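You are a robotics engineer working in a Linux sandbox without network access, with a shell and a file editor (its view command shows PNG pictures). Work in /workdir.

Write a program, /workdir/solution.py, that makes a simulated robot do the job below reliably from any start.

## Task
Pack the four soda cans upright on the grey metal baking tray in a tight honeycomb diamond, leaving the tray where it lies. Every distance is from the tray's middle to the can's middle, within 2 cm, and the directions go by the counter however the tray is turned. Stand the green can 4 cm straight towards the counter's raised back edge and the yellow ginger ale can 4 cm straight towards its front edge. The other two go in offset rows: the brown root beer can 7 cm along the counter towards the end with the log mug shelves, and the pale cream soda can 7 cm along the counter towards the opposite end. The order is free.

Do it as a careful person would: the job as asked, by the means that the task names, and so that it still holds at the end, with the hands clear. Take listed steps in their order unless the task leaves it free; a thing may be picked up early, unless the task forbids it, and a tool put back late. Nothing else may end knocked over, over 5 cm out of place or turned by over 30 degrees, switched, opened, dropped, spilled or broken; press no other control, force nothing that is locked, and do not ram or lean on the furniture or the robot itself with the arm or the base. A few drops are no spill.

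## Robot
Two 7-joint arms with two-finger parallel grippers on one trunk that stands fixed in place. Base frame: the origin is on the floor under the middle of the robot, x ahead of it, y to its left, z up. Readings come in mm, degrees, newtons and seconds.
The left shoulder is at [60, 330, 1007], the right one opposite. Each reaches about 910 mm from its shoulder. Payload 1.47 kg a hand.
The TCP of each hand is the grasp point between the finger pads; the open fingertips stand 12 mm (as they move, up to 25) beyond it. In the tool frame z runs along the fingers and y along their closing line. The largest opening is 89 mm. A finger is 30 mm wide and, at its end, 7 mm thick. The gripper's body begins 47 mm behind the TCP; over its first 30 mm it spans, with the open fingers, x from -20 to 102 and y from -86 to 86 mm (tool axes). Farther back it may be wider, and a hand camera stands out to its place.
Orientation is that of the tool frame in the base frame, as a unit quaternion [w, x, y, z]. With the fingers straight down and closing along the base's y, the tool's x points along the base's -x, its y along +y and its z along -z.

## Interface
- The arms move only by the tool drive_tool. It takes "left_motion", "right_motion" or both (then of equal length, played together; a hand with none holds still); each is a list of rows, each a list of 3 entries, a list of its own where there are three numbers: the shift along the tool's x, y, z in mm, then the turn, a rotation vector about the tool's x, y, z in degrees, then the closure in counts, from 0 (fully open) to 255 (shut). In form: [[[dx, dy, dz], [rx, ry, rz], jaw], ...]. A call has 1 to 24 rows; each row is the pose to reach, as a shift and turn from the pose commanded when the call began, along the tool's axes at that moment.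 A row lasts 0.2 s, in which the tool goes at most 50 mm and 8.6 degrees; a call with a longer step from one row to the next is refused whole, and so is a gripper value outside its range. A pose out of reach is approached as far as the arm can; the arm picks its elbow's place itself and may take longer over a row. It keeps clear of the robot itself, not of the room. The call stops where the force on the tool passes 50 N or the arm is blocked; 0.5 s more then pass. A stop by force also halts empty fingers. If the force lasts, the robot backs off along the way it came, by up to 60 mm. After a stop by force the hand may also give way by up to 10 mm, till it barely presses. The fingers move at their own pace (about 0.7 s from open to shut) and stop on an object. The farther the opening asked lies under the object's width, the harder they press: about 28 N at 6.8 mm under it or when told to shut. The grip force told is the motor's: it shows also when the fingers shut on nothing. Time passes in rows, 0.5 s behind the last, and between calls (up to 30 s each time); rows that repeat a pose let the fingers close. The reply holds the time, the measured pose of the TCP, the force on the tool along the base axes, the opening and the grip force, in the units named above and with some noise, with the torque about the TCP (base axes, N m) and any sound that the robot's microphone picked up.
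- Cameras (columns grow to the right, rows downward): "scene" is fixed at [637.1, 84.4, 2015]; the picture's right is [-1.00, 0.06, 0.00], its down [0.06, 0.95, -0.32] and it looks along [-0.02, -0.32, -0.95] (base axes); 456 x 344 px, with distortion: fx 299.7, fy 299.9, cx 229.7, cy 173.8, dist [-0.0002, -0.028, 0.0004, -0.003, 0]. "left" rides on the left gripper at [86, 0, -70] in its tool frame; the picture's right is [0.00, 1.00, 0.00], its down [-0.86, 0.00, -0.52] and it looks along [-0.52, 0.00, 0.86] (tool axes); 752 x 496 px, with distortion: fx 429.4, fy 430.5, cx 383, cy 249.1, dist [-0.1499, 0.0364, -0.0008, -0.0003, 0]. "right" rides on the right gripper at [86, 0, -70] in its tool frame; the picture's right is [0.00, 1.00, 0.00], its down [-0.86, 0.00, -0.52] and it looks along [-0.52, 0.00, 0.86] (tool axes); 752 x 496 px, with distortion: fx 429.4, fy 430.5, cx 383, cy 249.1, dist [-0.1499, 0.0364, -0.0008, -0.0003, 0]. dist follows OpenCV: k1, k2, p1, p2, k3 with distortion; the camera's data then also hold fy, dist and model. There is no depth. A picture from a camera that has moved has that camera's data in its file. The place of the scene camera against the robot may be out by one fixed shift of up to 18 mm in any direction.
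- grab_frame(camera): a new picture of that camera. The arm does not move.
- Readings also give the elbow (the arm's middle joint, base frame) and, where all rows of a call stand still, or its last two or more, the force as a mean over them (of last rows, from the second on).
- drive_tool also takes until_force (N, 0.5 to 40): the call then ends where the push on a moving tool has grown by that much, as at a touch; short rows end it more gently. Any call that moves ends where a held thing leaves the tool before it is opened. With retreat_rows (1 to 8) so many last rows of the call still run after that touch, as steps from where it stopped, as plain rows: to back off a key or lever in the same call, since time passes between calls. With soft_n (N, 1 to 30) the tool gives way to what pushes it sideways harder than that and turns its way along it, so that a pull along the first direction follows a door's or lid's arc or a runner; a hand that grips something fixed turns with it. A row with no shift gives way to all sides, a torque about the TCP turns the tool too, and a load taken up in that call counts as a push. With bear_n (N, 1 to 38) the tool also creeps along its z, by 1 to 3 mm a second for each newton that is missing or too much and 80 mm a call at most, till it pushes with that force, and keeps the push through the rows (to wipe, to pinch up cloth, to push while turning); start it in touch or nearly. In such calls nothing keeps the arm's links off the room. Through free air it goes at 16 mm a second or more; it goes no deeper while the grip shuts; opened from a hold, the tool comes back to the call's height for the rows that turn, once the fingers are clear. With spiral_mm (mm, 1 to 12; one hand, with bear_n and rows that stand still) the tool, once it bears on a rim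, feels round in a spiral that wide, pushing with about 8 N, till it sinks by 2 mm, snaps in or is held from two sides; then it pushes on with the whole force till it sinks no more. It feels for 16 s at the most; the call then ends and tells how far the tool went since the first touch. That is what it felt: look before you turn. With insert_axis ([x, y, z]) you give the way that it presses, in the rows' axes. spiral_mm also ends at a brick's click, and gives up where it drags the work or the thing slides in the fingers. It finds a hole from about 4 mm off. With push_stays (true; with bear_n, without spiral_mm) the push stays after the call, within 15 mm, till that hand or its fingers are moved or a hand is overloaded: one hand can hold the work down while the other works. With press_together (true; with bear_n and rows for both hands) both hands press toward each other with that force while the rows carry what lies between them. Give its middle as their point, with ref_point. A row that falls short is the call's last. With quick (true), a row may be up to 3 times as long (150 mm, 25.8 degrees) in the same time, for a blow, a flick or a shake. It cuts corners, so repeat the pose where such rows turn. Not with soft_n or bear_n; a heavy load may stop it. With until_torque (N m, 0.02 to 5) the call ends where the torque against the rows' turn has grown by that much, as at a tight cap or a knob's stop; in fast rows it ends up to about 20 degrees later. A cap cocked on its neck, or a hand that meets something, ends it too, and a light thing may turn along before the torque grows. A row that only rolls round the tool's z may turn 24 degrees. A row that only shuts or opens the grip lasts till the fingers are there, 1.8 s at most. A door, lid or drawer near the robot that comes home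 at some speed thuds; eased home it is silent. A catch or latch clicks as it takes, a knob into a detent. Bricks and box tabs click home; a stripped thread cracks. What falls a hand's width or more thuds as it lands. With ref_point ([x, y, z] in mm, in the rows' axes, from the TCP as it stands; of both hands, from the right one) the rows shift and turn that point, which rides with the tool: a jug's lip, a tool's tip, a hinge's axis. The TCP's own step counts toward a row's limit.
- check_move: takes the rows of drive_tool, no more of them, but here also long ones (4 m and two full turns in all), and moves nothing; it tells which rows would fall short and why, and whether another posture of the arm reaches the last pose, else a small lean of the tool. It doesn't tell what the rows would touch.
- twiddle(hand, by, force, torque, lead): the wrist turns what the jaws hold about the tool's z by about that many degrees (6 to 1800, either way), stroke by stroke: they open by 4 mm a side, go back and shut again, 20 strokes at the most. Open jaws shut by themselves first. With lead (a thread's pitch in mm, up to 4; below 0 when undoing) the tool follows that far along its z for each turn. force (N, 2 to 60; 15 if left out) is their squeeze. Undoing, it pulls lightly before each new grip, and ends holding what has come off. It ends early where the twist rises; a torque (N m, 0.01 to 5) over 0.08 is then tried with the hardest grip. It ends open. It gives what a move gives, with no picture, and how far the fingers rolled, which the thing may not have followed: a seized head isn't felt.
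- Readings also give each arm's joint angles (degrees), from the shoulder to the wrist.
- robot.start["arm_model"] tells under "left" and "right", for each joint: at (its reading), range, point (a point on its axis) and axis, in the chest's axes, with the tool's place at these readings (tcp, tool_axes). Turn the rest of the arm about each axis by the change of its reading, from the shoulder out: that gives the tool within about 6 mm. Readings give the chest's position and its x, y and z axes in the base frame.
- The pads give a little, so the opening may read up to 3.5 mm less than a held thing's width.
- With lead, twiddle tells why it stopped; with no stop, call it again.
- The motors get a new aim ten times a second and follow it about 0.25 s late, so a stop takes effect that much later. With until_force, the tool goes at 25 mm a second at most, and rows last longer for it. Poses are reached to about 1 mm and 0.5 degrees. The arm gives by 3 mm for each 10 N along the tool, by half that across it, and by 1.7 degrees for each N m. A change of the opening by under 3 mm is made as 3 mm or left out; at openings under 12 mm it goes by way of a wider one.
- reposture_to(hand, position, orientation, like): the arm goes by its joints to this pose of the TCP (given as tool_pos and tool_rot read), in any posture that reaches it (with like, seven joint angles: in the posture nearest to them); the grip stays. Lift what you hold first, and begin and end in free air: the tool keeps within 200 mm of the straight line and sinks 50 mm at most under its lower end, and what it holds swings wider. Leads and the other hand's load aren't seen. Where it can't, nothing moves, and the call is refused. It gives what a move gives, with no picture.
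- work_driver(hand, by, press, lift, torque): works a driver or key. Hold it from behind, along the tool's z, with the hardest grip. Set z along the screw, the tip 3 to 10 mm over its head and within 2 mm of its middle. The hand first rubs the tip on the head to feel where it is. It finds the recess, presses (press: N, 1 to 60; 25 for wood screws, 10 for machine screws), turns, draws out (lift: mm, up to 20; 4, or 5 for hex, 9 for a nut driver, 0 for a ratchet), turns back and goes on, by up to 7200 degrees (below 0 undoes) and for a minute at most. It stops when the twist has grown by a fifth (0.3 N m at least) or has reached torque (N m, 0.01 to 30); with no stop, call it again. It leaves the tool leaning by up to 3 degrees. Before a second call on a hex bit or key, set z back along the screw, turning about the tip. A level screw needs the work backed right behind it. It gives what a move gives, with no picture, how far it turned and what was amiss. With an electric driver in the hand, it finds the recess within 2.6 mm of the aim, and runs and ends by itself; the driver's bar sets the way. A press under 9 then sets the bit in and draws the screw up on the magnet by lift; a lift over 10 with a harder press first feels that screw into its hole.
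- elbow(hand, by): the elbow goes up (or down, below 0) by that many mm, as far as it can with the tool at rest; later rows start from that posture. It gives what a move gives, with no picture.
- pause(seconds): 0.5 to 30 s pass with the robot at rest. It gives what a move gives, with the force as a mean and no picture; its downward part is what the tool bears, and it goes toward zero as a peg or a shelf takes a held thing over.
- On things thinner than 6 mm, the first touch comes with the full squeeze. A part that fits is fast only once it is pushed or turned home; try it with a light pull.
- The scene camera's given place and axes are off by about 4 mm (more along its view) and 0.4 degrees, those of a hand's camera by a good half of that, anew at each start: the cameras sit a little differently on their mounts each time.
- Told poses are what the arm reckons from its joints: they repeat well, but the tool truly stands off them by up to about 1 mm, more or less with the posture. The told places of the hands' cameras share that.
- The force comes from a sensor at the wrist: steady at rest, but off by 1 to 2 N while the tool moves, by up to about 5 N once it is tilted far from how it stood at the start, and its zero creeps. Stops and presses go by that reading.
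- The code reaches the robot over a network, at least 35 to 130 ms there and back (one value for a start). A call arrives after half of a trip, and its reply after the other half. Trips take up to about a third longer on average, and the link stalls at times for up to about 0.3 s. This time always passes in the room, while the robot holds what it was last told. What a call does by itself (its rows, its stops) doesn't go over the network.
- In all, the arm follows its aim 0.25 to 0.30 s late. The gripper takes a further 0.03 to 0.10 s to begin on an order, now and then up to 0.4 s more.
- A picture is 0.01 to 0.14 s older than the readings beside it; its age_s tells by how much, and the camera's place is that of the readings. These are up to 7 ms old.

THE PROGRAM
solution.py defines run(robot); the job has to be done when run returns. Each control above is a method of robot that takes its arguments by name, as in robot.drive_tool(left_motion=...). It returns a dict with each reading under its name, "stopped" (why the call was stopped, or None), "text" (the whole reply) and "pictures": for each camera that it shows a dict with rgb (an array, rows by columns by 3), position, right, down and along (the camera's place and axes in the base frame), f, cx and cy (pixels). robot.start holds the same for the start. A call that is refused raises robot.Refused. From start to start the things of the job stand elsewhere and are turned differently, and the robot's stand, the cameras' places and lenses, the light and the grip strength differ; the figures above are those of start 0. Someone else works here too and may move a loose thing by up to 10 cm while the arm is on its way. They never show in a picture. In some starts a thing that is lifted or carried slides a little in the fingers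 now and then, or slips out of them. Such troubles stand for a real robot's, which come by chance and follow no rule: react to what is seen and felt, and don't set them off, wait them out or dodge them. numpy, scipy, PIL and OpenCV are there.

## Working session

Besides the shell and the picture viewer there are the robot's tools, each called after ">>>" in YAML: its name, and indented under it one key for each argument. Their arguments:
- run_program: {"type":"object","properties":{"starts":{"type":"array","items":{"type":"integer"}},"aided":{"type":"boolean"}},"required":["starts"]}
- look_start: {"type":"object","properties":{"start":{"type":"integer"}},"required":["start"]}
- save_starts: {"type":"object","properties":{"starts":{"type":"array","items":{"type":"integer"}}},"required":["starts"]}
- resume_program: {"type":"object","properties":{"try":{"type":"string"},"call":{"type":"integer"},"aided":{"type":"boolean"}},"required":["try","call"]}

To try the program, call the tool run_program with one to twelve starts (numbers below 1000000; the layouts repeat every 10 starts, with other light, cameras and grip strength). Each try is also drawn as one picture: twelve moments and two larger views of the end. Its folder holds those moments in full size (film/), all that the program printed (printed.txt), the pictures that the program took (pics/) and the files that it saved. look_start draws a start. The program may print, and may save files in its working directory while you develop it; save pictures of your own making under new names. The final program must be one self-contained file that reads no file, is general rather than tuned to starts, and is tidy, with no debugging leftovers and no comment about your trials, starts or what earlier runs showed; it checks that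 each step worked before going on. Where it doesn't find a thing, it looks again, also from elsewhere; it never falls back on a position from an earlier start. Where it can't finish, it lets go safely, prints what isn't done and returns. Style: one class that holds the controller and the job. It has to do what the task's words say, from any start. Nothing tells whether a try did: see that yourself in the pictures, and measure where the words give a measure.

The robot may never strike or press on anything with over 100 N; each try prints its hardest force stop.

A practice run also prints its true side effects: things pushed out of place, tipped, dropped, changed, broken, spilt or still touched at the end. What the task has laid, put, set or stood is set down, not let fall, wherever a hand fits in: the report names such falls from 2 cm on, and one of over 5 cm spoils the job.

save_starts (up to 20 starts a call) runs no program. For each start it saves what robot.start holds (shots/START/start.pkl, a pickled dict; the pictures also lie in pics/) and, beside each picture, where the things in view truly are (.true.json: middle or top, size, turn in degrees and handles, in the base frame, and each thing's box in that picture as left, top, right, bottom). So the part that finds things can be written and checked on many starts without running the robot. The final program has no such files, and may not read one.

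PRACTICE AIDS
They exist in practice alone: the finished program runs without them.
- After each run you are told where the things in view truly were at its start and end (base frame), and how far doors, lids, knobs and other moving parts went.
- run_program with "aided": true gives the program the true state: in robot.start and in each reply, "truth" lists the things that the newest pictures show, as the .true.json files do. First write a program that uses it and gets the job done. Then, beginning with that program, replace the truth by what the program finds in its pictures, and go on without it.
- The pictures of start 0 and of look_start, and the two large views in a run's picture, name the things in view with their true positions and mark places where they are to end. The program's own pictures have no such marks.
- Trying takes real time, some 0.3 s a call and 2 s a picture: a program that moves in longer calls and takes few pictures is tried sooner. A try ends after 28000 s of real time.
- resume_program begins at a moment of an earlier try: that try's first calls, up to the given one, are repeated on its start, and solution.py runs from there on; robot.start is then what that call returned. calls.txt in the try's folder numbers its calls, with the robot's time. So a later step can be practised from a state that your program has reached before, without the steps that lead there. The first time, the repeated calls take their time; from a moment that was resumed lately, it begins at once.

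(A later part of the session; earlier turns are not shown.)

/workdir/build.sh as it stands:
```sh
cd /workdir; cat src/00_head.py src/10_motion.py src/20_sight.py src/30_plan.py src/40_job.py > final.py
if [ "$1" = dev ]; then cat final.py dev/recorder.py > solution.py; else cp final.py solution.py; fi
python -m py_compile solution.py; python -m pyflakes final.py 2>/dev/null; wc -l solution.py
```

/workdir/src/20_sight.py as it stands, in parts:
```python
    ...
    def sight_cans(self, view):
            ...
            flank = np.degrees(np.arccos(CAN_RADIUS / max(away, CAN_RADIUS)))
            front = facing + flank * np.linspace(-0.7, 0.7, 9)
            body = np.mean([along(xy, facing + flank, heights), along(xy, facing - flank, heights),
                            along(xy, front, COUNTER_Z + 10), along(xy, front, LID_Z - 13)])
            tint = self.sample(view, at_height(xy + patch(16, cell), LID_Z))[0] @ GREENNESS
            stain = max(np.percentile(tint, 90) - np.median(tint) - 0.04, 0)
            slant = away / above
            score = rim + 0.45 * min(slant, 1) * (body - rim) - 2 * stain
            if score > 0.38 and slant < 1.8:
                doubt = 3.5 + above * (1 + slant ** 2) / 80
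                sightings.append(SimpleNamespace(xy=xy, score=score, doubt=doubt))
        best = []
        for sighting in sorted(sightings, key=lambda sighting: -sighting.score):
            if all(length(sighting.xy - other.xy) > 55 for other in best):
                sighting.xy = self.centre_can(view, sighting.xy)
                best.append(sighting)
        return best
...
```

```bash
cd /workdir; cat src/30_plan.py src/40_job.py; cat dev/recorder.py
```

```text
    # ---------------------------------------------------------------- planning

    @staticmethod
    def hand_spheres(opening):
        """Spheres (x, y, z, radius) in the tool frame that make up hand and forearm."""
        half = opening / 2
        swing = np.arcsin((half - 9.0) / 55.0)
        out = 55.0 * np.cos(swing) - 42.0
        pivot, heel = (half + 11, out - 34), (half + 26, out - 49)
        bend = (35 + 50.5 * np.sin(swing + 0.4), 50.5 * np.cos(swing + 0.4) - 91)
        bars = [((half + 3.5, out + 9), (half + 3.5, out - 23), 12.5, 3.5),
                ((half + 9, out + 1), (half + 9, out - 26), 4.0, 3.5),
                (pivot, (20, -76), 9.0, 6.0), (pivot, heel, 4.0, 7.0),
                (heel, bend, 1.0, 7.5), (bend, (35, -91), 1.0, 7.5)]
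        bars += [((0, z), (43, z), x, 10.0)
                 for z, x in ((-57, 13), (-72, 18), (-88, 21), (-105, 24), (-125, 27), (-145, 29))]
        spheres = [(x, side * y, z, radius) for a, b, wide, radius in bars
                   for y, z in np.linspace(a, b, 5)
                   for x in np.linspace(-wide, wide, 1 + int(wide // 4)) * (wide >= 4)
                   for side in (-1, 1)]
        spheres += [(-50, y, z, 4) for y in (-14, 0, 14) for z in (-83, -97, -112)]
        spheres += [(0, 0, z, 44) for z in (-175, -210, -245)]
        spheres += [(-WRIST_OFFSET - 0.5 * back, y, -WRIST_TO_TCP - 0.87 * back, 48)
                    for back in (0, 50, 100, 150) for y in (-80, -40, 0, 40, 80)]
        return np.array(spheres, float)

    @staticmethod
    def way_out(grip):
        """Steps (back, up) that take the open fingers from a can to above its lid."""
        return np.array([(0.0, 0.0), (0.0, grip[1] + 6.0), (22.0, grip[1] + 48.0)])

    @cache
    def footprint(self, grip, opening):
        """Map of the gap between the hand and another can, by that can's place.

        The hand either comes and goes with that opening or (None) carries a can.
        """
        if opening is None:
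            spheres, steps = self.hand_spheres(2 * CAN_RADIUS), [(0.0, CARRY_LIFT - 10)]
        else:
            way = self.way_out(grip)
            spheres, steps = self.hand_spheres(opening), [way[0], way[1:].mean(0)]
        centres = spheres[:, :3] @ tool_axes(0, grip[0]).T - (AXIS_AHEAD, 0, grip[1])
        cells = np.moveaxis(np.mgrid[-520:124:4.0, -220:224:4.0], 0, -1)
        gap = np.minimum(length(cells) - 2 * CAN_RADIUS, AMPLE)
        for back, up in steps:
            for (x, y, z), radius in zip(centres + (-back, 0, up), spheres[:, 3]):
                if z - radius < AMPLE:
                    aside = np.hypot(cells[..., 0] - x, cells[..., 1] - y) - CAN_RADIUS
                    gap = np.minimum(gap, np.hypot(np.maximum(aside, 0), max(z, 0)) - radius)
        return gap

    def room(self, grip, opening, xy, yaw, others):
        """Least gap to the other cans while the hand is at a can that stands at xy."""
        gap = np.full(np.broadcast_shapes(np.shape(xy)[:-1], np.shape(yaw)), AMPLE)
        for other in others:
            cell = (turned(other - xy, -yaw) + (520, 220)).reshape(-1, 2).T / 4
            found = ndimage.map_coordinates(self.footprint(grip, opening), cell, order=1, cval=AMPLE)
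            gap = np.minimum(gap, found.reshape(gap.shape))
        return gap

    @staticmethod
    def grip_point(grip, xy, yaw, up=0.0, back=0.0):
        """Where the TCP is when the hand grips a can at xy, then goes up and back."""
        return at_height(xy - (AXIS_AHEAD + back) * heading(yaw), LID_Z - grip[1] + up)

    def slack(self, hand, tcp, yaw, dip):
        """How much farther the arm could stretch than this pose needs."""
        fingers = at_height(np.cos(np.radians(dip)) * heading(yaw), -np.sin(np.radians(dip)))
        wrist = tcp - WRIST_TO_TCP * fingers - self.shoulder[hand]
        along = (wrist * fingers).sum(-1)
        across = length(wrist - along[..., None] * fingers)
        return ARM_LENGTH - np.hypot(along, across - WRIST_OFFSET)

    def strain(self, hand, grip, opening, xy, yaw, others):
        """Cost of a pose by its gaps, its reach and the wrist's twist; inf if unfit."""
        back, up = (0.0, CARRY_LIFT) if opening is None else self.way_out(grip)[-1]
        slack = np.minimum(*(self.slack(hand, self.grip_point(grip, xy, yaw, *step), yaw, grip[0])
                             for step in ((CARRY_LIFT + 5, 0.0), (up, back))))
        gap = self.room(grip, opening, xy, yaw, others)
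        twist = np.abs(yaw - bearing(xy - self.shoulder[hand][:2]))
        cost = (((AMPLE - gap) / 5) ** 2 + (np.maximum(35 - slack, 0) / 12) ** 2
                + (twist / 30) ** 2)
        return np.where((gap > LEAST_GAP) & (slack > 5) & (twist < 62), cost, np.inf)

    def stances(self, hand, grip, xy, others):
        """Cost, for each of YAWS, of taking or leaving a can at xy (..., 2)."""
        xy = np.asarray(xy)[..., None, :]
        awkward = ((grip[0] - 42) / 12) ** 2 + max(40 - grip[1], 0) / 4
        return self.strain(hand, grip, NARROW, xy, YAWS, others) + awkward

    def route(self, hand, grip, start, start_costs, goal, others):
        """Cheapest low way for a held can round the others: (cost, rows of x, y, yaw)."""
        low = np.minimum(start, goal) - (230, 130)
        high = np.maximum(start, goal) + (130, 130)
        first, last = np.floor((low - goal) / CELL), np.ceil((high - goal) / CELL)
        xy = goal + CELL * np.moveaxis(np.mgrid[first[0]:last[0] + 1, first[1]:last[1] + 1], 0, -1)
        cost = 1 + self.strain(hand, grip, None, xy[:, :, None], YAWS, others) / 6
        margin = self.inland(xy)
        cost += ((np.maximum(70 - margin, 0) / 20) ** 2)[..., None]
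        cost[margin < min(40, self.inland(start) - CELL)] = np.inf
        origin = tuple(np.round((start - goal) / CELL - first).astype(int))
        cost[origin] = np.minimum(cost[origin], 10)

        node = np.arange(cost.size).reshape(cost.shape)
        edges = [(np.full(len(YAWS), cost.size), node[origin], start_costs + 0.01)]
        for step in product((-1, 0, 1), repeat=3):
            if any(step):
                a = tuple(slice(max(-s, 0), n - max(s, 0)) for s, n in zip(step, cost.shape))
                b = tuple(slice(max(s, 0), n - max(-s, 0)) for s, n in zip(step, cost.shape))
                weight = 0.05 * length(step) * (cost[a] + cost[b])
                edges.append((node[a].ravel(), node[b].ravel(), weight.ravel()))
        tails, heads, weights = map(np.concatenate, zip(*edges))
        fit = np.isfinite(weights)
        graph = sparse.csr_matrix((weights[fit], (tails[fit], heads[fit])), (cost.size + 1,) * 2)
        spent, previous = dijkstra(graph, indices=cost.size, return_predecessors=True)

        ends = node[tuple(-first.astype(int))]
        totals = spent[ends] + self.stances(hand, grip, goal, others)
        if not np.isfinite(totals.min()):
            return np.inf, None
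        chain = [ends[totals.argmin()]]
        while previous[chain[-1]] != cost.size:
            chain.append(previous[chain[-1]])
        i, j, k = np.unravel_index(chain[::-1], cost.shape)
        path = np.column_stack([xy[i, j], YAWS[k]])
        path = np.vstack([[*start, path[0, 2]], path[1:-1], path[-1]])
        for _ in range(2):
            path[1:-1] = (path[:-2] + 2 * path[1:-1] + path[2:]) / 4
        return totals.min(), path

    def plan_move(self, start, goal, others):
        """The best way for one hand to take a can from start to goal, or None."""
        options = []
        for hand, grip in product(SIDES, GRIPS):
            take, leave = self.stances(hand, grip, np.array([start, goal]), others)
            options.append((take.min() + leave.min(), hand, grip, take))
        best = None
        for bound, hand, grip, take in sorted(options, key=lambda option: option[0])[:6]:
            if not np.isfinite(bound) or best is not None and bound + 2 > best.cost:
                break
            cost, path = self.route(hand, grip, start, take, goal, others)
            if path is not None and (best is None or cost < best.cost):
                best = SimpleNamespace(cost=cost, hand=hand, grip=grip, path=path, goal=goal)
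        return best

    def free_spots(self, others):
        """Places round the tray or on its floor where a can may stand for a while."""
        grid = patch((240, 336), 24.0).reshape(-1, 2) - (120, 0)
        spots = self.tray.xy + turned(grid, self.counter.yaw)
        free = self.is_flat(spots, 20) & (self.inland(spots) > 70)
        for other in others:
            free &= length(spots - other) > 2 * CAN_RADIUS + 35
        return spots[free]

    def rank_spots(self, spots, start, goal, others):
        """The spots that a can gets to from start, best first for going on to goal."""
        there, onward = np.full((2, len(spots)), np.inf)
        for hand, grip in product(SIDES, GRIPS):
            take, leave = self.stances(hand, grip, np.array([start, goal]), others).min(-1)
            if np.isfinite(min(take, leave)):
                between = self.stances(hand, grip, spots, others).min(-1)
                there, onward = np.minimum(there, take + between), np.minimum(onward, between + leave)
        cost = there + np.minimum(onward, 100) + (length(spots - start) + length(spots - goal)) / 100
        return [spots[k] for k in np.argsort(cost) if np.isfinite(cost[k])]

    def plan_trip(self, start, goal, others):
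        """Moves that get a can to goal: one, or two with a new grip between; else None."""
        direct = self.plan_move(start, goal, others)
        if direct and direct.cost < EASY:
            return [direct]
        for spot in self.rank_spots(self.free_spots(others), start, goal, others)[:3]:
            moves = [self.plan_move(start, spot, others), self.plan_move(spot, goal, others)]
            if all(moves) and (not direct or max(move.cost for move in moves) + 5 < direct.cost):
                return moves
        return direct and [direct]

    def plan_aside(self, name, trip):
        """A move that takes this can out of the way of the trip, or None."""
        start, others = self.cans[name], self.others(name)
        spots = self.free_spots(others)
        for move in trip:
            xy, yaws = move.path[:, None, :2], move.path[:, None, 2]
            for opening, part in ((None, slice(None)), (WIDEST, [0, -1])):
                gap = self.room(move.grip, opening, xy[part] - spots, yaws[part], [np.zeros(2)])
                spots = spots[gap.min(0) > AMPLE - 4]
        for spot in self.rank_spots(spots, start, self.place_of(name), others)[:4]:
            if move := self.plan_move(start, spot, others):
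                return move
        return None

    def plan_next(self, name):
        """The next step towards packing this can: (which can to move, the move), or None."""
        start, goal = self.cans[name], self.place_of(name)
        rest = [other for other in reversed(PLACES) if other != name]
        for count in range(len(rest) + 1):
            for gone in combinations(rest, count):
                if trip := self.plan_trip(start, goal, self.others(name, *gone)):
                    if not gone:
                        return name, trip[0]
                    for other in gone:
                        if move := self.plan_aside(other, trip):
                            return other, move
        return None

    def others(self, *names):
        return [xy for name, xy in self.cans.items() if name not in names]

    def place_of(self, name):
        return self.tray.xy + turned(PLACES[name], self.counter.yaw)

    def inland(self, xy):
        """Distance of xy behind the counter's front edge."""
        return xy @ heading(self.counter.yaw) - self.counter.front

    def off_tray(self, xy):
        """Distance of xy from the tray's outline; below 0 inside it."""
        return tray_outline(turned(xy - self.tray.xy, -self.tray.yaw))


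    def is_flat(self, xy, margin):
        """Whether a can at xy stands that far clear of the tray's rim and the counter's edge."""
        return (np.abs(self.off_tray(xy) + 6) > CAN_RADIUS + margin) & (self.inland(xy) > 20 + margin)

    # ----------------------------------------------------------------- the job

    def stance(self, move, index, back=0.0, up=0.0):
        """The hand's pose at a point of the move's path."""
        xy, yaw = move.path[index, :2], move.path[index, 2]
        return self.grip_point(move.grip, xy, yaw, up, back), tool_axes(yaw, move.grip[0])

    def held_lid(self, move):
        """Where the centre of the held can's lid is, if the can has not slid."""
        tcp, axes = self.pose(move.hand)
        return tcp + np.append(AXIS_AHEAD * heading(bearing(axes[:, 2])), move.grip[1])

    def gaps(self, name, move, opening):
        """Gap to the other cans at each point of the path."""
        return self.room(move.grip, opening, move.path[:, :2], move.path[:, 2], self.others(name))

    def roomy_opening(self, name, move, index):
        fitting = (opening for opening in (WIDEST, MIDDLING) if self.gaps(name, move, opening)[index] > 6)
        return next(fitting, NARROW)

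    def rests(self, name, move, index):
        """The points of the path that the can gets to from index and may be left at."""
        free = self.gaps(name, move, None) > 0
        free[index] = True
        stretches = ndimage.label(free)[0]
        fit = self.is_flat(move.path[:, :2], 14) & (self.gaps(name, move, NARROW) > 0)
        return np.flatnonzero(fit & (stretches == stretches[index])).tolist()

    def glance(self, move, own_view, held=None):
        """Check on the tray and the standing cans with both hands' cameras."""
        views = [own_view, *(self.look(hand) for hand in SIDES if hand != move.hand)]
        if held:
            lid = self.held_lid(move)
            round_it = lid[:2] + (CAN_RADIUS + 4) * heading(np.arange(0, 360, 20))
            for view in views:
                self.hide(view, at_height(round_it, np.c_[[COUNTER_Z, lid[2]]]))
        self.update_tray(views, 14)
        return self.update_cans(views, held)

    def take(self, name, move):
        """Get the fingers round the can and grip it. False if it is not as planned."""
        hand, (_, over, hover) = move.hand, self.way_out(move.grip)
        self.opening[hand] = WIDEST
        if not self.glide(hand, [self.stance(move, 0, *hover + (40, 60)), self.stance(move, 0, *hover)], 40):
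            return False
        view = self.look(hand)
        if name not in self.glance(move, view) or length(self.cans[name] - move.path[0, :2]) > 20:
            return False
        move.path[0, :2] = self.cans[name]
        if self.gaps(name, move, NARROW)[0] <= 0 or len(move.path) - 1 not in self.rests(name, move, 0):
            return False
        centre = at_height(self.cans[name], LID_Z + 4 * (self.off_tray(self.cans[name]) < 0))
        pattern = self.lid_pattern(view, move, centre)
        self.opening[hand] = self.roomy_opening(name, move, 0)
        if not self.glide(hand, [self.stance(move, 0, *over), self.stance(move, 0)], 8, until_force=8):
            return False
        if length(self.lid_shift(self.look(hand), move, centre, pattern)[:2]) > 10:
            return False
        self.set_opening(hand, 0.0)
        if abs(self.width(hand) - 2 * CAN_RADIUS) > 5:
            self.set_opening(hand, self.roomy_opening(name, move, 0))
            return False
        return True

    def next_leg(self, move, index, end):
        """The next few points of the path; legs are short near the tray's rim."""
        to_rim = abs(self.off_tray(move.path[index, :2]) + 5) - CAN_RADIUS
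        count = int(np.clip(to_rim / CELL + 0.5, 2, 7))
        return np.linspace(index, end, abs(end - index) + 1).astype(int)[1:count + 1]

    def carry(self, name, move):
        """Take the can along the path and stand it down, checking on it after each leg.

        A can that slides in the fingers, or whose way gets blocked, is stood down at the
        nearest fit point instead. Returns the point of the path where it was left.
        """
        hand, last = move.hand, len(move.path) - 1
        pattern = self.lid_pattern(self.look(hand), move, self.held_lid(move))
        index, unfit, lowered = 0, [], False
        steady = self.glide(hand, [self.stance(move, 0, up=CARRY_LIFT)], 10)
        for _ in range(MOST_LEGS):
            if self.width(hand) < EMPTY:
                break
            view = self.look(hand)
            shift = self.lid_shift(view, move, self.held_lid(move), pattern)
            if lowered:
                if self.held_lid(move)[2] - shift[2] < LID_Z + 12:
                    break
                unfit.append(index)
            steady = steady and length(shift) < 7
            self.glance(move, view, held=name)
            rests = [k for k in self.rests(name, move, index) if k not in unfit]
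            nearest = min(rests, key=lambda k: abs(k - index), default=index)
            end = last if steady and last in rests else nearest
            lowered = end == index
            if lowered:
                self.lower(move, index)
                continue
            lift = CARRY_LIFT + np.clip(shift[2] - 6, 0, 25)
            leg = self.next_leg(move, index, end)
            if self.glide(hand, [self.stance(move, k, up=lift) for k in (index, *leg)]):
                index = leg[-1]
            else:
                steady = False
        else:
            self.lower(move, index)
        return index

    def lower(self, move, index):
        """Go down until the can's foot touches."""
        up = self.pose(move.hand)[0][2] - self.stance(move, index)[0][2]
        way = [self.stance(move, index, up=up), self.stance(move, index, up=-8)]
        self.glide(move.hand, way, 3.5, until_force=5)

    def rise(self, move, back, up):
        """Go straight up to at least that far over the grip's height, and back."""
        tcp, axes = self.pose(move.hand)
        z = max(tcp[2], LID_Z - move.grip[1] + up)
        return at_height(tcp[:2] - back * heading(bearing(axes[:, 2])), z), axes

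    def shift_can(self, name, move):
        """Make one move, as far as it goes well, and get the hand clear again."""
        hand, (_, over, hover) = move.hand, self.way_out(move.grip)
        taken = self.take(name, move)
        if taken:
            index = self.carry(name, move)
            self.cans[name], self.doubts[name] = self.held_lid(move)[:2], np.inf
            if self.width(hand) > EMPTY:
                self.set_opening(hand, self.roomy_opening(name, move, index))
        self.glide(hand, [self.rise(move, *over), self.rise(move, *hover)], 12)
        if taken:
            self.update_cans([self.look(hand)])
        self.opening[hand] = WIDEST
        self.glide(hand, [self.rise(move, 60, hover[1] + 80)], 30)

    def survey(self):
        """Look at everything, from more places if need be. Returns what was not found."""
        views, known = [], bool(self.cans)
        for lookout in LOOKOUTS:
            for hand in SIDES:
                self.go_to_lookout(hand, lookout)
            views += [self.look(hand) for hand in SIDES]
            if not known:
                self.cans, self.doubts = {}, {}
            self.counter = self.counter or self.find_counter(views)
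            seen = self.update_cans(views)
            missing = [f"the {name} can" for name in PLACES if name not in seen]
            if not self.update_tray(views, 5 if known else 0):
                missing.append("the tray")
            if self.counter is None:
                missing.append("the counter's edge")
            if not missing and (known or min(seen.values()) > 0.15):
                break
        return missing

    def pack(self):
        """Do the job. Returns what is left undone, or None."""
        self.update_tray([self.look("scene")], 0)
        for moves_made in range(MOST_MOVES + 1):
            if missing := self.survey():
                return f"cannot find {' and '.join(missing)} (a can may have tipped over)"
            todo = [name for name in PLACES if length(self.cans[name] - self.place_of(name)) > IN_PLACE]
            if not todo:
                return None
            plans = (plan for plan in map(self.plan_next, todo) if plan)
            if moves_made == MOST_MOVES or (plan := next(plans, None)) is None:
                return f"cannot get these cans to their places: {', '.join(todo)}"
            self.shift_can(*plan)


def run(robot):
    undone = CanPacker(robot).pack()
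    print(f"Not done: {undone}." if undone else "All four cans stand in their places.")


import pickle, time, traceback
class Rec:
    def __init__(s, robot):
        s.r, s.Refused, s.n, s.log, s.truth = robot, robot.Refused, 0, open('log.txt', 'w', buffering=1), None
        s.f = open('rec.pkl', 'wb'); s.start = s.keep('start', {}, robot.start)
    def keep(s, name, kw, r):
        d = dict(r); d['pictures'] = {c: dict(p, rgb=cv2.imencode('.png', p['rgb'])[1]) for c, p in r.get('pictures', {}).items()}
        pickle.dump((name, kw, d), s.f); s.f.flush()
        s.truth = r.get('truth', s.truth)
        if name != 'grab_frame' and r.get('stopped'): print(s.n, name, 'STOP', r['stopped'][:90], file=s.log)
        return {k: v for k, v in r.items() if k != 'truth'}
    def __getattr__(s, name):
        def call(**kw):
            s.n += 1
            try: return s.keep(name, kw, getattr(s.r, name)(**kw))
            except s.Refused as e:
                pickle.dump((name, kw, str(e)), s.f); print(s.n, name, 'REFUSED', e, file=s.log); raise
        return call
def fmt(x):
    if isinstance(x, dict): return '{' + ' '.join(f'{k[:4]}:{fmt(v)}' for k, v in x.items()) + '}'
    if isinstance(x, (float, np.floating)): return f'{x:.2f}'
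    if isinstance(x, np.ndarray): return str(x.round().tolist())
    return str(x)
def spy(name, extra=lambda self, *a: ''):
    f = getattr(CanPacker, name)
    def g(self, *a, **k):
        r = f(self, *a, **k); print(self.robot.n, round(self.readings['time']), name, fmt(r), extra(self, *a), file=self.robot.log); return r
    setattr(CanPacker, name, g)
def state(self, *a):
    T = [t for t in self.robot.truth or [] if t['name'] == 'soda can']
    tr = [t['top'][:2] for t in self.robot.truth or [] if t['name'] == 'baking sheet']
    return (fmt(self.cans) + ' err ' + str([round(min((length(xy - t['centre'][:2]) for t in T), default=-1)) for xy in self.cans.values()])
            + (f' tray {fmt(self.tray.xy)} {self.tray.yaw} true {tr}' if self.tray else ''))
spy('survey', lambda s: state(s) + f' {s.counter}'); spy('glance', state); spy('update_cans'); spy('lid_shift', lambda s, v, m, *a: s.width(m.hand)); spy('carry', lambda s, n, m: len(m.path) - 1)
spy('take', lambda s, n, m: f'{n} {m.hand} {m.grip} {fmt(m.path[0])} {fmt(m.path[-1])} {s.readings[m.hand + "_joint angles"]}')
spy('shift_can', state)
_run = run
def run(robot):
    _run(Rec(robot))
```

```bash
cd /workdir; sed -i 's/if score > 0.38 and slant < 1.8:/if score > 0.46 and slant < 1.8:/' src/20_sight.py; sh build.sh dev
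```

```text
843 solution.py
```

>>> run_program:
  starts: [1,2,3,7,8,9]
  aided: true

```text
start 1: the program ran to its end; ended at 236 s after 186 calls; force stops 0; side effects: none; picture: runs/013_start1/film.png
truly, at the start (base frame, mm): soda can middle [720.0, -183.0, 971.0], turned 0.0 degrees; baking sheet top [871.0, 119.0, 914.0], turned 90.0 degrees; soda can middle [720.0, 377.0, 971.0], turned 0.0 degrees; soda can middle [598.0, -209.0, 971.0], turned 8.0 degrees; soda can middle [613.0, 381.0, 971.0], turned -84.0 degrees
truly, at the end (base frame, mm): soda can middle [914.0, 119.0, 975.0], turned 64.0 degrees; baking sheet top [871.0, 119.0, 914.0], turned 90.0 degrees; soda can middle [828.0, 119.0, 975.0], turned -7.0 degrees; soda can middle [872.0, 194.0, 975.0], turned 33.0 degrees; soda can middle [872.0, 46.0, 975.0], turned -75.0 degrees
truly, parts that move: sideboard left drawer slides from 0 (shut) to 384 (open) mm: 0 at the start, 0 to 0 on the way, 0 at the end; coffee cabinet right drawer slides from 0 (shut) to 384 (open) mm: 0 at the start, 0 to 0 on the way, 0 at the end
All four cans stand in their places.

start 2: the program ran to its end; ended at 248 s after 195 calls; force stops 0; side effects: none; picture: runs/013_start2/film.png
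truly, at the start (base frame, mm): soda can middle [701.0, -272.0, 971.0], turned -82.0 degrees; baking sheet top [786.0, -10.0, 914.0], turned 90.0 degrees; soda can middle [709.0, 280.0, 971.0], turned 0.0 degrees; soda can middle [579.0, -270.0, 971.0], turned 0.0 degrees; soda can middle [579.0, 270.0, 971.0], turned 0.0 degrees
truly, at the end (base frame, mm): soda can middle [832.0, -7.0, 975.0], turned -97.0 degrees; baking sheet top [786.0, -10.0, 914.0], turned 90.0 degrees; soda can middle [746.0, -8.0, 975.0], turned 9.0 degrees; soda can middle [789.0, 66.0, 975.0], turned 32.0 degrees; soda can middle [791.0, -81.0, 975.0], turned -24.0 degrees
truly, parts that move: sideboard right drawer slides from 0 (shut) to 384 (open) mm: 0 at the start, 0 to 0 on the way, 0 at the end; sideboard left drawer slides from 0 (shut) to 384 (open) mm: 0 at the start, 0 to 0 on the way, 0 at the end; coffee cabinet right drawer slides from 0 (shut) to 384 (open) mm: 0 at the start, 0 to 0 on the way, 0 at the end
All four cans stand in their places.

start 3: the program ran to its end; ended at 257 s after 186 calls; force stops 0; side effects: none; picture: runs/013_start3/film.png
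truly, at the start (base frame, mm): soda can middle [720.0, -456.0, 971.0], turned 0.0 degrees; baking sheet top [795.0, -195.0, 914.0], turned 90.0 degrees; soda can middle [720.0, 104.0, 971.0], turned 0.0 degrees; soda can middle [600.0, -469.0, 971.0], turned -178.0 degrees; soda can middle [627.0, 99.0, 971.0], turned 176.0 degrees
truly, at the end (base frame, mm): soda can middle [838.0, -195.0, 975.0], turned 81.0 degrees; soda can middle [752.0, -195.0, 975.0], turned -32.0 degrees; soda can middle [794.0, -121.0, 975.0], turned -177.0 degrees; soda can middle [795.0, -269.0, 975.0], turned 160.0 degrees
truly, parts that move: sideboard right drawer slides from 0 (shut) to 384 (open) mm: 0 at the start, 0 to 0 on the way, 0 at the end; sideboard left drawer slides from 0 (shut) to 384 (open) mm: 0 at the start, 0 to 0 on the way, 0 at the end
All four cans stand in their places.

start 7: the program ran to its end; ended at 279 s after 211 calls; force stops 0; side effects: none; picture: runs/013_start7/film.png
truly, at the start (base frame, mm): soda can middle [720.0, -459.0, 971.0], turned 0.0 degrees; baking sheet top [730.0, -175.0, 914.0], turned 90.0 degrees; soda can middle [720.0, 101.0, 971.0], turned 0.0 degrees; soda can middle [591.0, -485.0, 971.0], turned 92.0 degrees; soda can middle [590.0, 91.0, 971.0], turned 0.0 degrees
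truly, at the end (base frame, mm): soda can middle [768.0, -174.0, 975.0], turned 42.0 degrees; baking sheet top [730.0, -175.0, 914.0], turned 90.0 degrees; soda can middle [682.0, -174.0, 975.0], turned -31.0 degrees; soda can middle [725.0, -101.0, 975.0], turned 93.0 degrees; soda can middle [726.0, -247.0, 975.0], turned -26.0 degrees
truly, parts that move: sideboard right drawer slides from 0 (shut) to 384 (open) mm: 0 at the start, 0 to 0 on the way, 0 at the end; sideboard left drawer slides from 0 (shut) to 384 (open) mm: 0 at the start, 0 to 0 on the way, 0 at the end
All four cans stand in their places.

start 8: the program ran to its end; ended at 281 s after 212 calls; force stops 0; side effects: none; picture: runs/013_start8/film.png
truly, at the start (base frame, mm): soda can middle [720.0, -242.0, 971.0], turned 0.0 degrees; baking sheet top [801.0, 54.0, 914.0], turned 90.0 degrees; soda can middle [709.0, 302.0, 971.0], turned -172.0 degrees; soda can middle [590.0, -232.0, 971.0], turned 0.0 degrees; soda can middle [590.0, 308.0, 971.0], turned 0.0 degrees
truly, at the end (base frame, mm): soda can middle [842.0, 52.0, 975.0], turned -52.0 degrees; baking sheet top [801.0, 54.0, 914.0], turned 90.0 degrees; soda can middle [759.0, 53.0, 975.0], turned -172.0 degrees; soda can middle [801.0, 125.0, 975.0], turned 23.0 degrees; soda can middle [800.0, -20.0, 975.0], turned -23.0 degrees
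truly, parts that move: sideboard left drawer slides from 0 (shut) to 384 (open) mm: 0 at the start, 0 to 0 on the way, 0 at the end; sideboard right drawer slides from 0 (shut) to 384 (open) mm: 0 at the start, 0 to 0 on the way, 0 at the end; coffee cabinet right drawer slides from 0 (shut) to 384 (open) mm: 0 at the start, 0 to 0 on the way, 0 at the end
All four cans stand in their places.

start 9: the program ran to its end; ended at 232 s after 189 calls; force stops 0; side effects: none; picture: runs/013_start9/film.png
truly, at the start (base frame, mm): soda can middle [720.0, -497.0, 971.0], turned 0.0 degrees; baking sheet top [762.0, -223.0, 914.0], turned 90.0 degrees; soda can middle [698.0, 41.0, 971.0], turned 82.0 degrees; soda can middle [590.0, -487.0, 971.0], turned 0.0 degrees; soda can middle [590.0, 53.0, 971.0], turned 0.0 degrees
truly, at the end (base frame, mm): soda can middle [806.0, -223.0, 975.0], turned 53.0 degrees; baking sheet top [762.0, -223.0, 914.0], turned 90.0 degrees; soda can middle [719.0, -224.0, 975.0], turned 58.0 degrees; soda can middle [764.0, -149.0, 975.0], turned -5.0 degrees; soda can middle [764.0, -297.0, 975.0], turned -12.0 degrees
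truly, parts that move: sideboard right drawer slides from 0 (shut) to 384 (open) mm: 0 at the start, 0 to 0 on the way, 0 at the end; sideboard left drawer slides from 0 (shut) to 384 (open) mm: 0 at the start, 0 to 0 on the way, 0 at the end
All four cans stand in their places.
```

```bash
cd /workdir; for s in 1 2 3 7 8 9; do echo == $s; grep -v -e update_cans -e glance -e survey runs/013_start$s/log.txt | cut -c1-230 | grep -v 'lid_shift \[-\?[01].0, -\?[01].0, -\?[02].0\]'; done
```

```text
== 1
11 22 take True green left (30, 44) [721.0, -180.0, -72.0] [911.0, 120.0, -8.0] [26.6, 51.0, 9.6, 60.2, 59.1, 34.0, -83.2]
37 drive_tool STOP stopped in row 16 (left hand): the force on the tool changed by as much as was asked; the 
38 50 carry 22 22
42 57 shift_can None {gree:[911.0, 121.0] ging:[719.0, 379.0] crea:[611.0, 382.0] root:[599.0, -209.0]} err [4, 2, 2, 1] tray [868.0, 120.0] 0.0 true [[871.0, 119.0]]
51 74 take True root beer left (40, 40) [597.0, -206.0, -40.0] [868.0, 194.0, -16.0] [18.3, 34.6, 30.3, 90.6, -65.0, 15.0, 53.3]
86 drive_tool STOP stopped in row 15 (left hand): the force on the tool changed by as much as was asked; the 
87 112 carry 29 29
91 118 shift_can None {gree:[911.0, 121.0] ging:[719.0, 378.0] crea:[611.0, 382.0] root:[871.0, 197.0]} err [4, 2, 2, 3] tray [868.0, 120.0] 0.0 true [[871.0, 119.0]]
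99 132 lid_shift [0.0, 0.0, 4.0] 88.9
100 134 take True cream soda left (30, 44) [610.0, 383.0, 0.0] [868.0, 46.0, 8.0] [81.5, -15.2, -83.6, 149.1, 12.3, -28.3, -25.2]
132 drive_tool STOP stopped in row 15 (left hand): the force on the tool changed by as much as was asked; the 
133 170 carry 24 24
137 176 shift_can None {gree:[911.0, 121.0] ging:[717.0, 379.0] crea:[869.0, 48.0] root:[871.0, 197.0]} err [4, 4, 4, 3] tray [868.0, 120.0] 0.0 true [[871.0, 119.0]]
146 191 take True ginger ale left (40, 40) [718.0, 379.0, 0.0] [825.0, 120.0, -8.0] [-14.9, 13.4, 14.9, 120.4, 29.2, -4.1, -31.9]
178 drive_tool STOP stopped in row 15 (left hand): the force on the tool changed by as much as was asked; the 
179 226 carry 18 18
183 233 shift_can None {gree:[911.0, 121.0] ging:[827.0, 123.0] crea:[869.0, 48.0] root:[871.0, 197.0]} err [4, 4, 4, 3] tray [868.0, 120.0] 0.0 true [[871.0, 119.0]]
== 2
11 23 take True green right (45, 21) [699.0, -270.0, 40.0] [831.0, -8.0, 24.0] [42.4, 16.9, -49.1, 107.5, 67.6, 44.6, -86.3]
37 drive_tool STOP stopped in row 15 (right hand): the force on the tool changed by as much as was asked; the
38 50 carry 19 19
42 57 shift_can None {ging:[712.0, 283.0] gree:[829.0, -8.0] crea:[581.0, 272.0] root:[577.0, -269.0]} err [4, 3, 3, 3] tray [788.0, -8.0] 1.0 true [[786.0, -10.0]]
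51 74 take True root beer left (40, 40) [580.0, -269.0, -48.0] [788.0, 66.0, -16.0] [36.7, 37.8, 13.8, 84.1, -32.1, 9.7, 25.1]
89 drive_tool STOP stopped in row 16 (left hand): the force on the tool changed by as much as was asked; the 
90 114 carry 26 26
94 121 shift_can None {ging:[712.0, 283.0] gree:[829.0, -8.0] crea:[581.0, 272.0] root:[791.0, 66.0]} err [4, 3, 3, 2] tray [788.0, -8.0] 1.0 true [[786.0, -10.0]]
103 136 take True cream soda right (40, 40) [577.0, 268.0, 48.0] [788.0, -82.0, 24.0] [35.8, 37.4, 14.8, 84.9, -34.2, 9.9, 26.8]
141 drive_tool STOP stopped in row 15 (right hand): the force on the tool changed by as much as was asked; the
142 178 carry 27 27
146 185 shift_can None {ging:[707.0, 278.0] gree:[829.0, -8.0] crea:[790.0, -82.0] root:[791.0, 66.0]} err [3, 3, 1, 2] tray [788.0, -8.0] 1.0 true [[786.0, -10.0]]
155 201 take True ginger ale left (40, 40) [709.0, 282.0, -8.0] [745.0, -8.0, 0.0] [4.7, 12.1, 5.5, 119.8, 49.2, -2.8, -48.7]
187 drive_tool STOP stopped in row 16 (left hand): the force on the tool changed by as much as was asked; the 
188 239 carry 20 20
192 245 shift_can None {ging:[747.0, -7.0] gree:[829.0, -8.0] crea:[790.0, -82.0] root:[791.0, 66.0]} err [1, 3, 1, 2] tray [788.0, -8.0] 1.0 true [[786.0, -10.0]]
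== 3
11 27 take True green right (35, 43) [721.0, -455.0, -72.0] [836.0, -195.0, 8.0] [-125.8, -60.0, 103.4, 91.1, 7.6, 44.4, 69.9]
37 drive_tool STOP stopped in row 15 (right hand): the force on the tool changed by as much as was asked; the
38 59 carry 18 18
42 65 shift_can None {ging:[718.0, 103.0] gree:[838.0, -195.0] root:[597.0, -466.0] crea:[626.0, 99.0]} err [2, 0, 4, 1] tray [793.0, -195.0] 0.0 true [[795.0, -195.0]]
50 79 lid_shift [1.0, 0.0, 4.0] 88.5
51 81 take True root beer right (40, 40) [600.0, -468.0, -16.0] [793.0, -121.0, -16.0] [-36.5, -4.4, 25.6, 143.3, 15.7, -9.6, -10.6]
80 drive_tool STOP stopped in row 15 (right hand): the force on the tool changed by as much as was asked; the
81 118 carry 25 25
85 125 shift_can None {ging:[718.0, 103.0] gree:[838.0, -195.0] root:[794.0, -120.0] crea:[626.0, 99.0]} err [2, 0, 1, 1] tray [793.0, -195.0] 0.0 true [[795.0, -195.0]]
94 143 take True cream soda right (40, 40) [626.0, 99.0, 32.0] [793.0, -269.0, 16.0] [-1.2, 28.4, 40.8, 101.8, -74.3, 15.0, 62.3]
132 drive_tool STOP stopped in row 16 (right hand): the force on the tool changed by as much as was asked; the
133 187 carry 26 26
137 193 shift_can None {ging:[717.0, 104.0] gree:[838.0, -195.0] root:[794.0, -120.0] crea:[795.0, -270.0]} err [3, 0, 1, 1] tray [793.0, -195.0] 0.0 true [[795.0, -195.0]]
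146 210 take True ginger ale right (40, 40) [719.0, 104.0, 32.0] [750.0, -195.0, 0.0] [13.1, 38.9, 23.7, 83.8, -46.1, 12.7, 33.9]
178 drive_tool STOP stopped in row 15 (right hand): the force on the tool changed by as much as was asked; the
179 248 carry 21 21
183 254 shift_can None {ging:[752.0, -194.0] gree:[838.0, -195.0] root:[794.0, -120.0] crea:[795.0, -270.0]} err [1, 0, 1, 1] tray [793.0, -195.0] 0.0 true [[795.0, -195.0]]
== 7
11 25 take True green right (40, 40) [721.0, -459.0, -72.0] [768.0, -175.0, 8.0] [-129.3, -54.0, 108.0, 89.0, 5.0, 46.8, 68.8]
14 27 lid_shift [0.0, 1.0, 30.0] 66.0
16 drive_tool STOP stopped in row 7 (right hand): the force on the tool changed by as much as was asked; the 
17 30 lid_shift [0.0, 0.0, 30.0] 66.0
17 30 carry 0 20
21 36 shift_can None {ging:[712.0, 101.0] gree:[722.0, -459.0] root:[587.0, -482.0] crea:[583.0, 91.0]} err [8, 1, 5, 7] tray [725.0, -175.0] 0.0 true [[730.0, -175.0]]
30 51 take True green right (50, 37) [723.0, -458.0, -32.0] [768.0, -175.0, 8.0] [-37.1, 19.5, 32.1, 103.9, -52.7, 31.0, 61.7]
59 drive_tool STOP stopped in row 15 (right hand): the force on the tool changed by as much as was asked; the
60 84 carry 20 20
64 91 shift_can None {ging:[712.0, 101.0] gree:[770.0, -173.0] root:[587.0, -482.0] crea:[583.0, 91.0]} err [8, 2, 5, 7] tray [725.0, -175.0] 0.0 true [[730.0, -175.0]]
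73 106 take True root beer right (40, 40) [591.0, -484.0, -16.0] [725.0, -101.0, -16.0] [-7.4, -4.9, -3.6, 143.7, 25.7, -9.6, -22.1]
105 drive_tool STOP stopped in row 15 (right hand): the force on the tool changed by as much as was asked; the
106 143 carry 27 27
110 149 shift_can None {ging:[712.0, 101.0] gree:[770.0, -173.0] root:[728.0, -101.0] crea:[584.0, 91.0]} err [8, 2, 3, 6] tray [725.0, -175.0] 0.0 true [[730.0, -175.0]]
119 166 take True cream soda right (40, 40) [590.0, 92.0, 40.0] [725.0, -249.0, 16.0] [14.9, 17.7, 19.7, 114.8, -41.0, -1.3, 32.7]
157 drive_tool STOP stopped in row 15 (right hand): the force on the tool changed by as much as was asked; the
158 208 carry 24 24
162 215 shift_can None {ging:[716.0, 102.0] gree:[770.0, -173.0] root:[728.0, -101.0] crea:[727.0, -246.0]} err [4, 2, 3, 1] tray [725.0, -175.0] 0.0 true [[730.0, -175.0]]
171 232 take True ginger ale right (40, 40) [720.0, 102.0, 32.0] [682.0, -175.0, 0.0] [13.3, 38.7, 23.3, 83.9, -46.4, 12.6, 34.5]
203 drive_tool STOP stopped in row 15 (right hand): the force on the tool changed by as much as was asked; the
204 270 carry 20 20
208 277 shift_can None {ging:[684.0, -173.0] gree:[770.0, -173.0] root:[728.0, -101.0] crea:[727.0, -246.0]} err [2, 2, 3, 1] tray [725.0, -175.0] 0.0 true [[730.0, -175.0]]
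== 8
11 23 take True green right (30, 44) [720.0, -245.0, 64.0] [841.0, 53.0, 16.0] [117.4, -59.0, -102.2, 100.2, -1.0, 34.3, -72.9]
38 drive_tool STOP stopped in row 13 (right hand): the force on the tool changed by as much as was asked; the
39 59 carry 16 21
43 66 shift_can None {ging:[706.0, 301.0] gree:[790.0, -17.0] root:[587.0, -233.0] crea:[588.0, 308.0]} err [3, 3, 3, 2] tray [798.0, 53.0] 0.0 true [[801.0, 54.0]]
51 81 lid_shift [0.0, 1.0, 4.0] 88.8
52 83 take True green left (40, 40) [792.0, -15.0, -24.0] [841.0, 53.0, -24.0] [18.3, 40.4, 8.2, 79.5, -19.7, 11.1, 15.2]
60 drive_tool STOP stopped in row 17 (left hand): the force on the tool changed by as much as was asked; the 
61 94 carry 5 5
65 100 shift_can None {ging:[706.0, 301.0] gree:[842.0, 54.0] root:[587.0, -233.0] crea:[588.0, 308.0]} err [3, 2, 3, 2] tray [798.0, 53.0] 0.0 true [[801.0, 54.0]]
73 114 lid_shift [1.0, 0.0, 4.0] 88.8
74 116 take True root beer left (45, 38) [589.0, -229.0, -48.0] [798.0, 127.0, -24.0] [24.8, 35.3, 25.8, 87.6, -33.1, 16.7, 20.4]
109 drive_tool STOP stopped in row 16 (left hand): the force on the tool changed by as much as was asked; the 
110 155 carry 26 26
114 161 shift_can None {ging:[706.0, 301.0] gree:[842.0, 54.0] root:[800.0, 127.0] crea:[588.0, 308.0]} err [3, 2, 2, 2] tray [798.0, 53.0] 0.0 true [[801.0, 54.0]]
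123 177 take True cream soda right (40, 40) [589.0, 306.0, 48.0] [798.0, -21.0, 24.0] [43.1, 44.6, 9.3, 72.6, -23.1, 13.7, 18.7]
158 drive_tool STOP stopped in row 15 (right hand): the force on the tool changed by as much as was asked; the
159 215 carry 23 23
163 222 shift_can None {ging:[707.0, 300.0] gree:[842.0, 54.0] root:[800.0, 127.0] crea:[799.0, -21.0]} err [3, 2, 2, 1] tray [798.0, 53.0] 0.0 true [[801.0, 54.0]]
171 235 lid_shift [0.0, 0.0, 4.0] 88.8
172 237 take True ginger ale left (40, 40) [706.0, 301.0, 0.0] [755.0, 53.0, 0.0] [2.0, 11.2, -4.8, 122.2, -39.5, -4.3, 38.5]
204 drive_tool STOP stopped in row 15 (left hand): the force on the tool changed by as much as was asked; the 
205 272 carry 18 18
209 278 shift_can None {ging:[758.0, 53.0] gree:[842.0, 54.0] root:[800.0, 127.0] crea:[799.0, -21.0]} err [1, 2, 2, 1] tray [798.0, 53.0] 0.0 true [[801.0, 54.0]]
== 9
10 21 lid_shift [2.0, -3.0, 8.0] 88.8
11 23 take True green right (55, 36) [720.0, -498.0, -48.0] [806.0, -223.0, 8.0] [-36.8, 24.9, 34.0, 93.7, -50.9, 47.2, 69.6]
17 29 lid_shift [0.0, -0.0, 6.0] 65.3
20 32 lid_shift [1.0, -0.0, 6.0] 65.3
23 34 lid_shift [1.0, -0.0, 6.0] 65.3
26 37 lid_shift [1.0, 0.0, 6.0] 65.3
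29 39 lid_shift [1.0, 0.0, 6.0] 65.3
32 42 lid_shift [1.0, 0.0, 6.0] 65.3
35 45 lid_shift [1.0, -0.0, 6.0] 65.3
37 drive_tool STOP stopped in row 13 (right hand): the force on the tool changed by as much as was asked; the
38 50 lid_shift [1.0, 0.0, 6.0] 65.3
38 50 carry 19 19
42 55 shift_can None {ging:[695.0, 39.0] gree:[807.0, -223.0] crea:[588.0, 51.0] root:[591.0, -487.0]} err [4, 1, 3, 1] tray [763.0, -223.0] -1.0 true [[762.0, -223.0]]
51 70 take True root beer right (40, 40) [590.0, -487.0, -16.0] [763.0, -149.0, -16.0] [-9.0, -4.8, -1.5, 143.0, 30.4, -9.2, -26.5]
83 drive_tool STOP stopped in row 16 (right hand): the force on the tool changed by as much as was asked; the
84 105 carry 24 24
88 111 shift_can None {ging:[695.0, 39.0] gree:[807.0, -223.0] crea:[588.0, 51.0] root:[765.0, -149.0]} err [4, 1, 3, 1] tray [763.0, -223.0] -1.0 true [[762.0, -223.0]]
97 127 take True cream soda right (40, 40) [591.0, 53.0, 32.0] [763.0, -297.0, 16.0] [-111.8, -14.9, 152.2, 120.3, 39.3, -3.5, -28.2]
135 drive_tool STOP stopped in row 15 (right hand): the force on the tool changed by as much as was asked; the
136 167 carry 25 25
140 174 shift_can None {ging:[697.0, 41.0] gree:[807.0, -223.0] crea:[766.0, -298.0] root:[765.0, -149.0]} err [1, 1, 2, 1] tray [763.0, -223.0] -1.0 true [[762.0, -223.0]]
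149 190 take True ginger ale right (40, 40) [699.0, 41.0, 24.0] [720.0, -223.0, 0.0] [-0.5, 31.9, 34.0, 95.0, -70.2, 15.7, 59.3]
181 drive_tool STOP stopped in row 15 (right hand): the force on the tool changed by as much as was asked; the
182 223 carry 19 19
186 229 shift_can None {ging:[720.0, -224.0] gree:[807.0, -223.0] crea:[766.0, -298.0] root:[765.0, -149.0]} err [1, 1, 2, 1] tray [763.0, -223.0] -1.0 true [[762.0, -223.0]]
```

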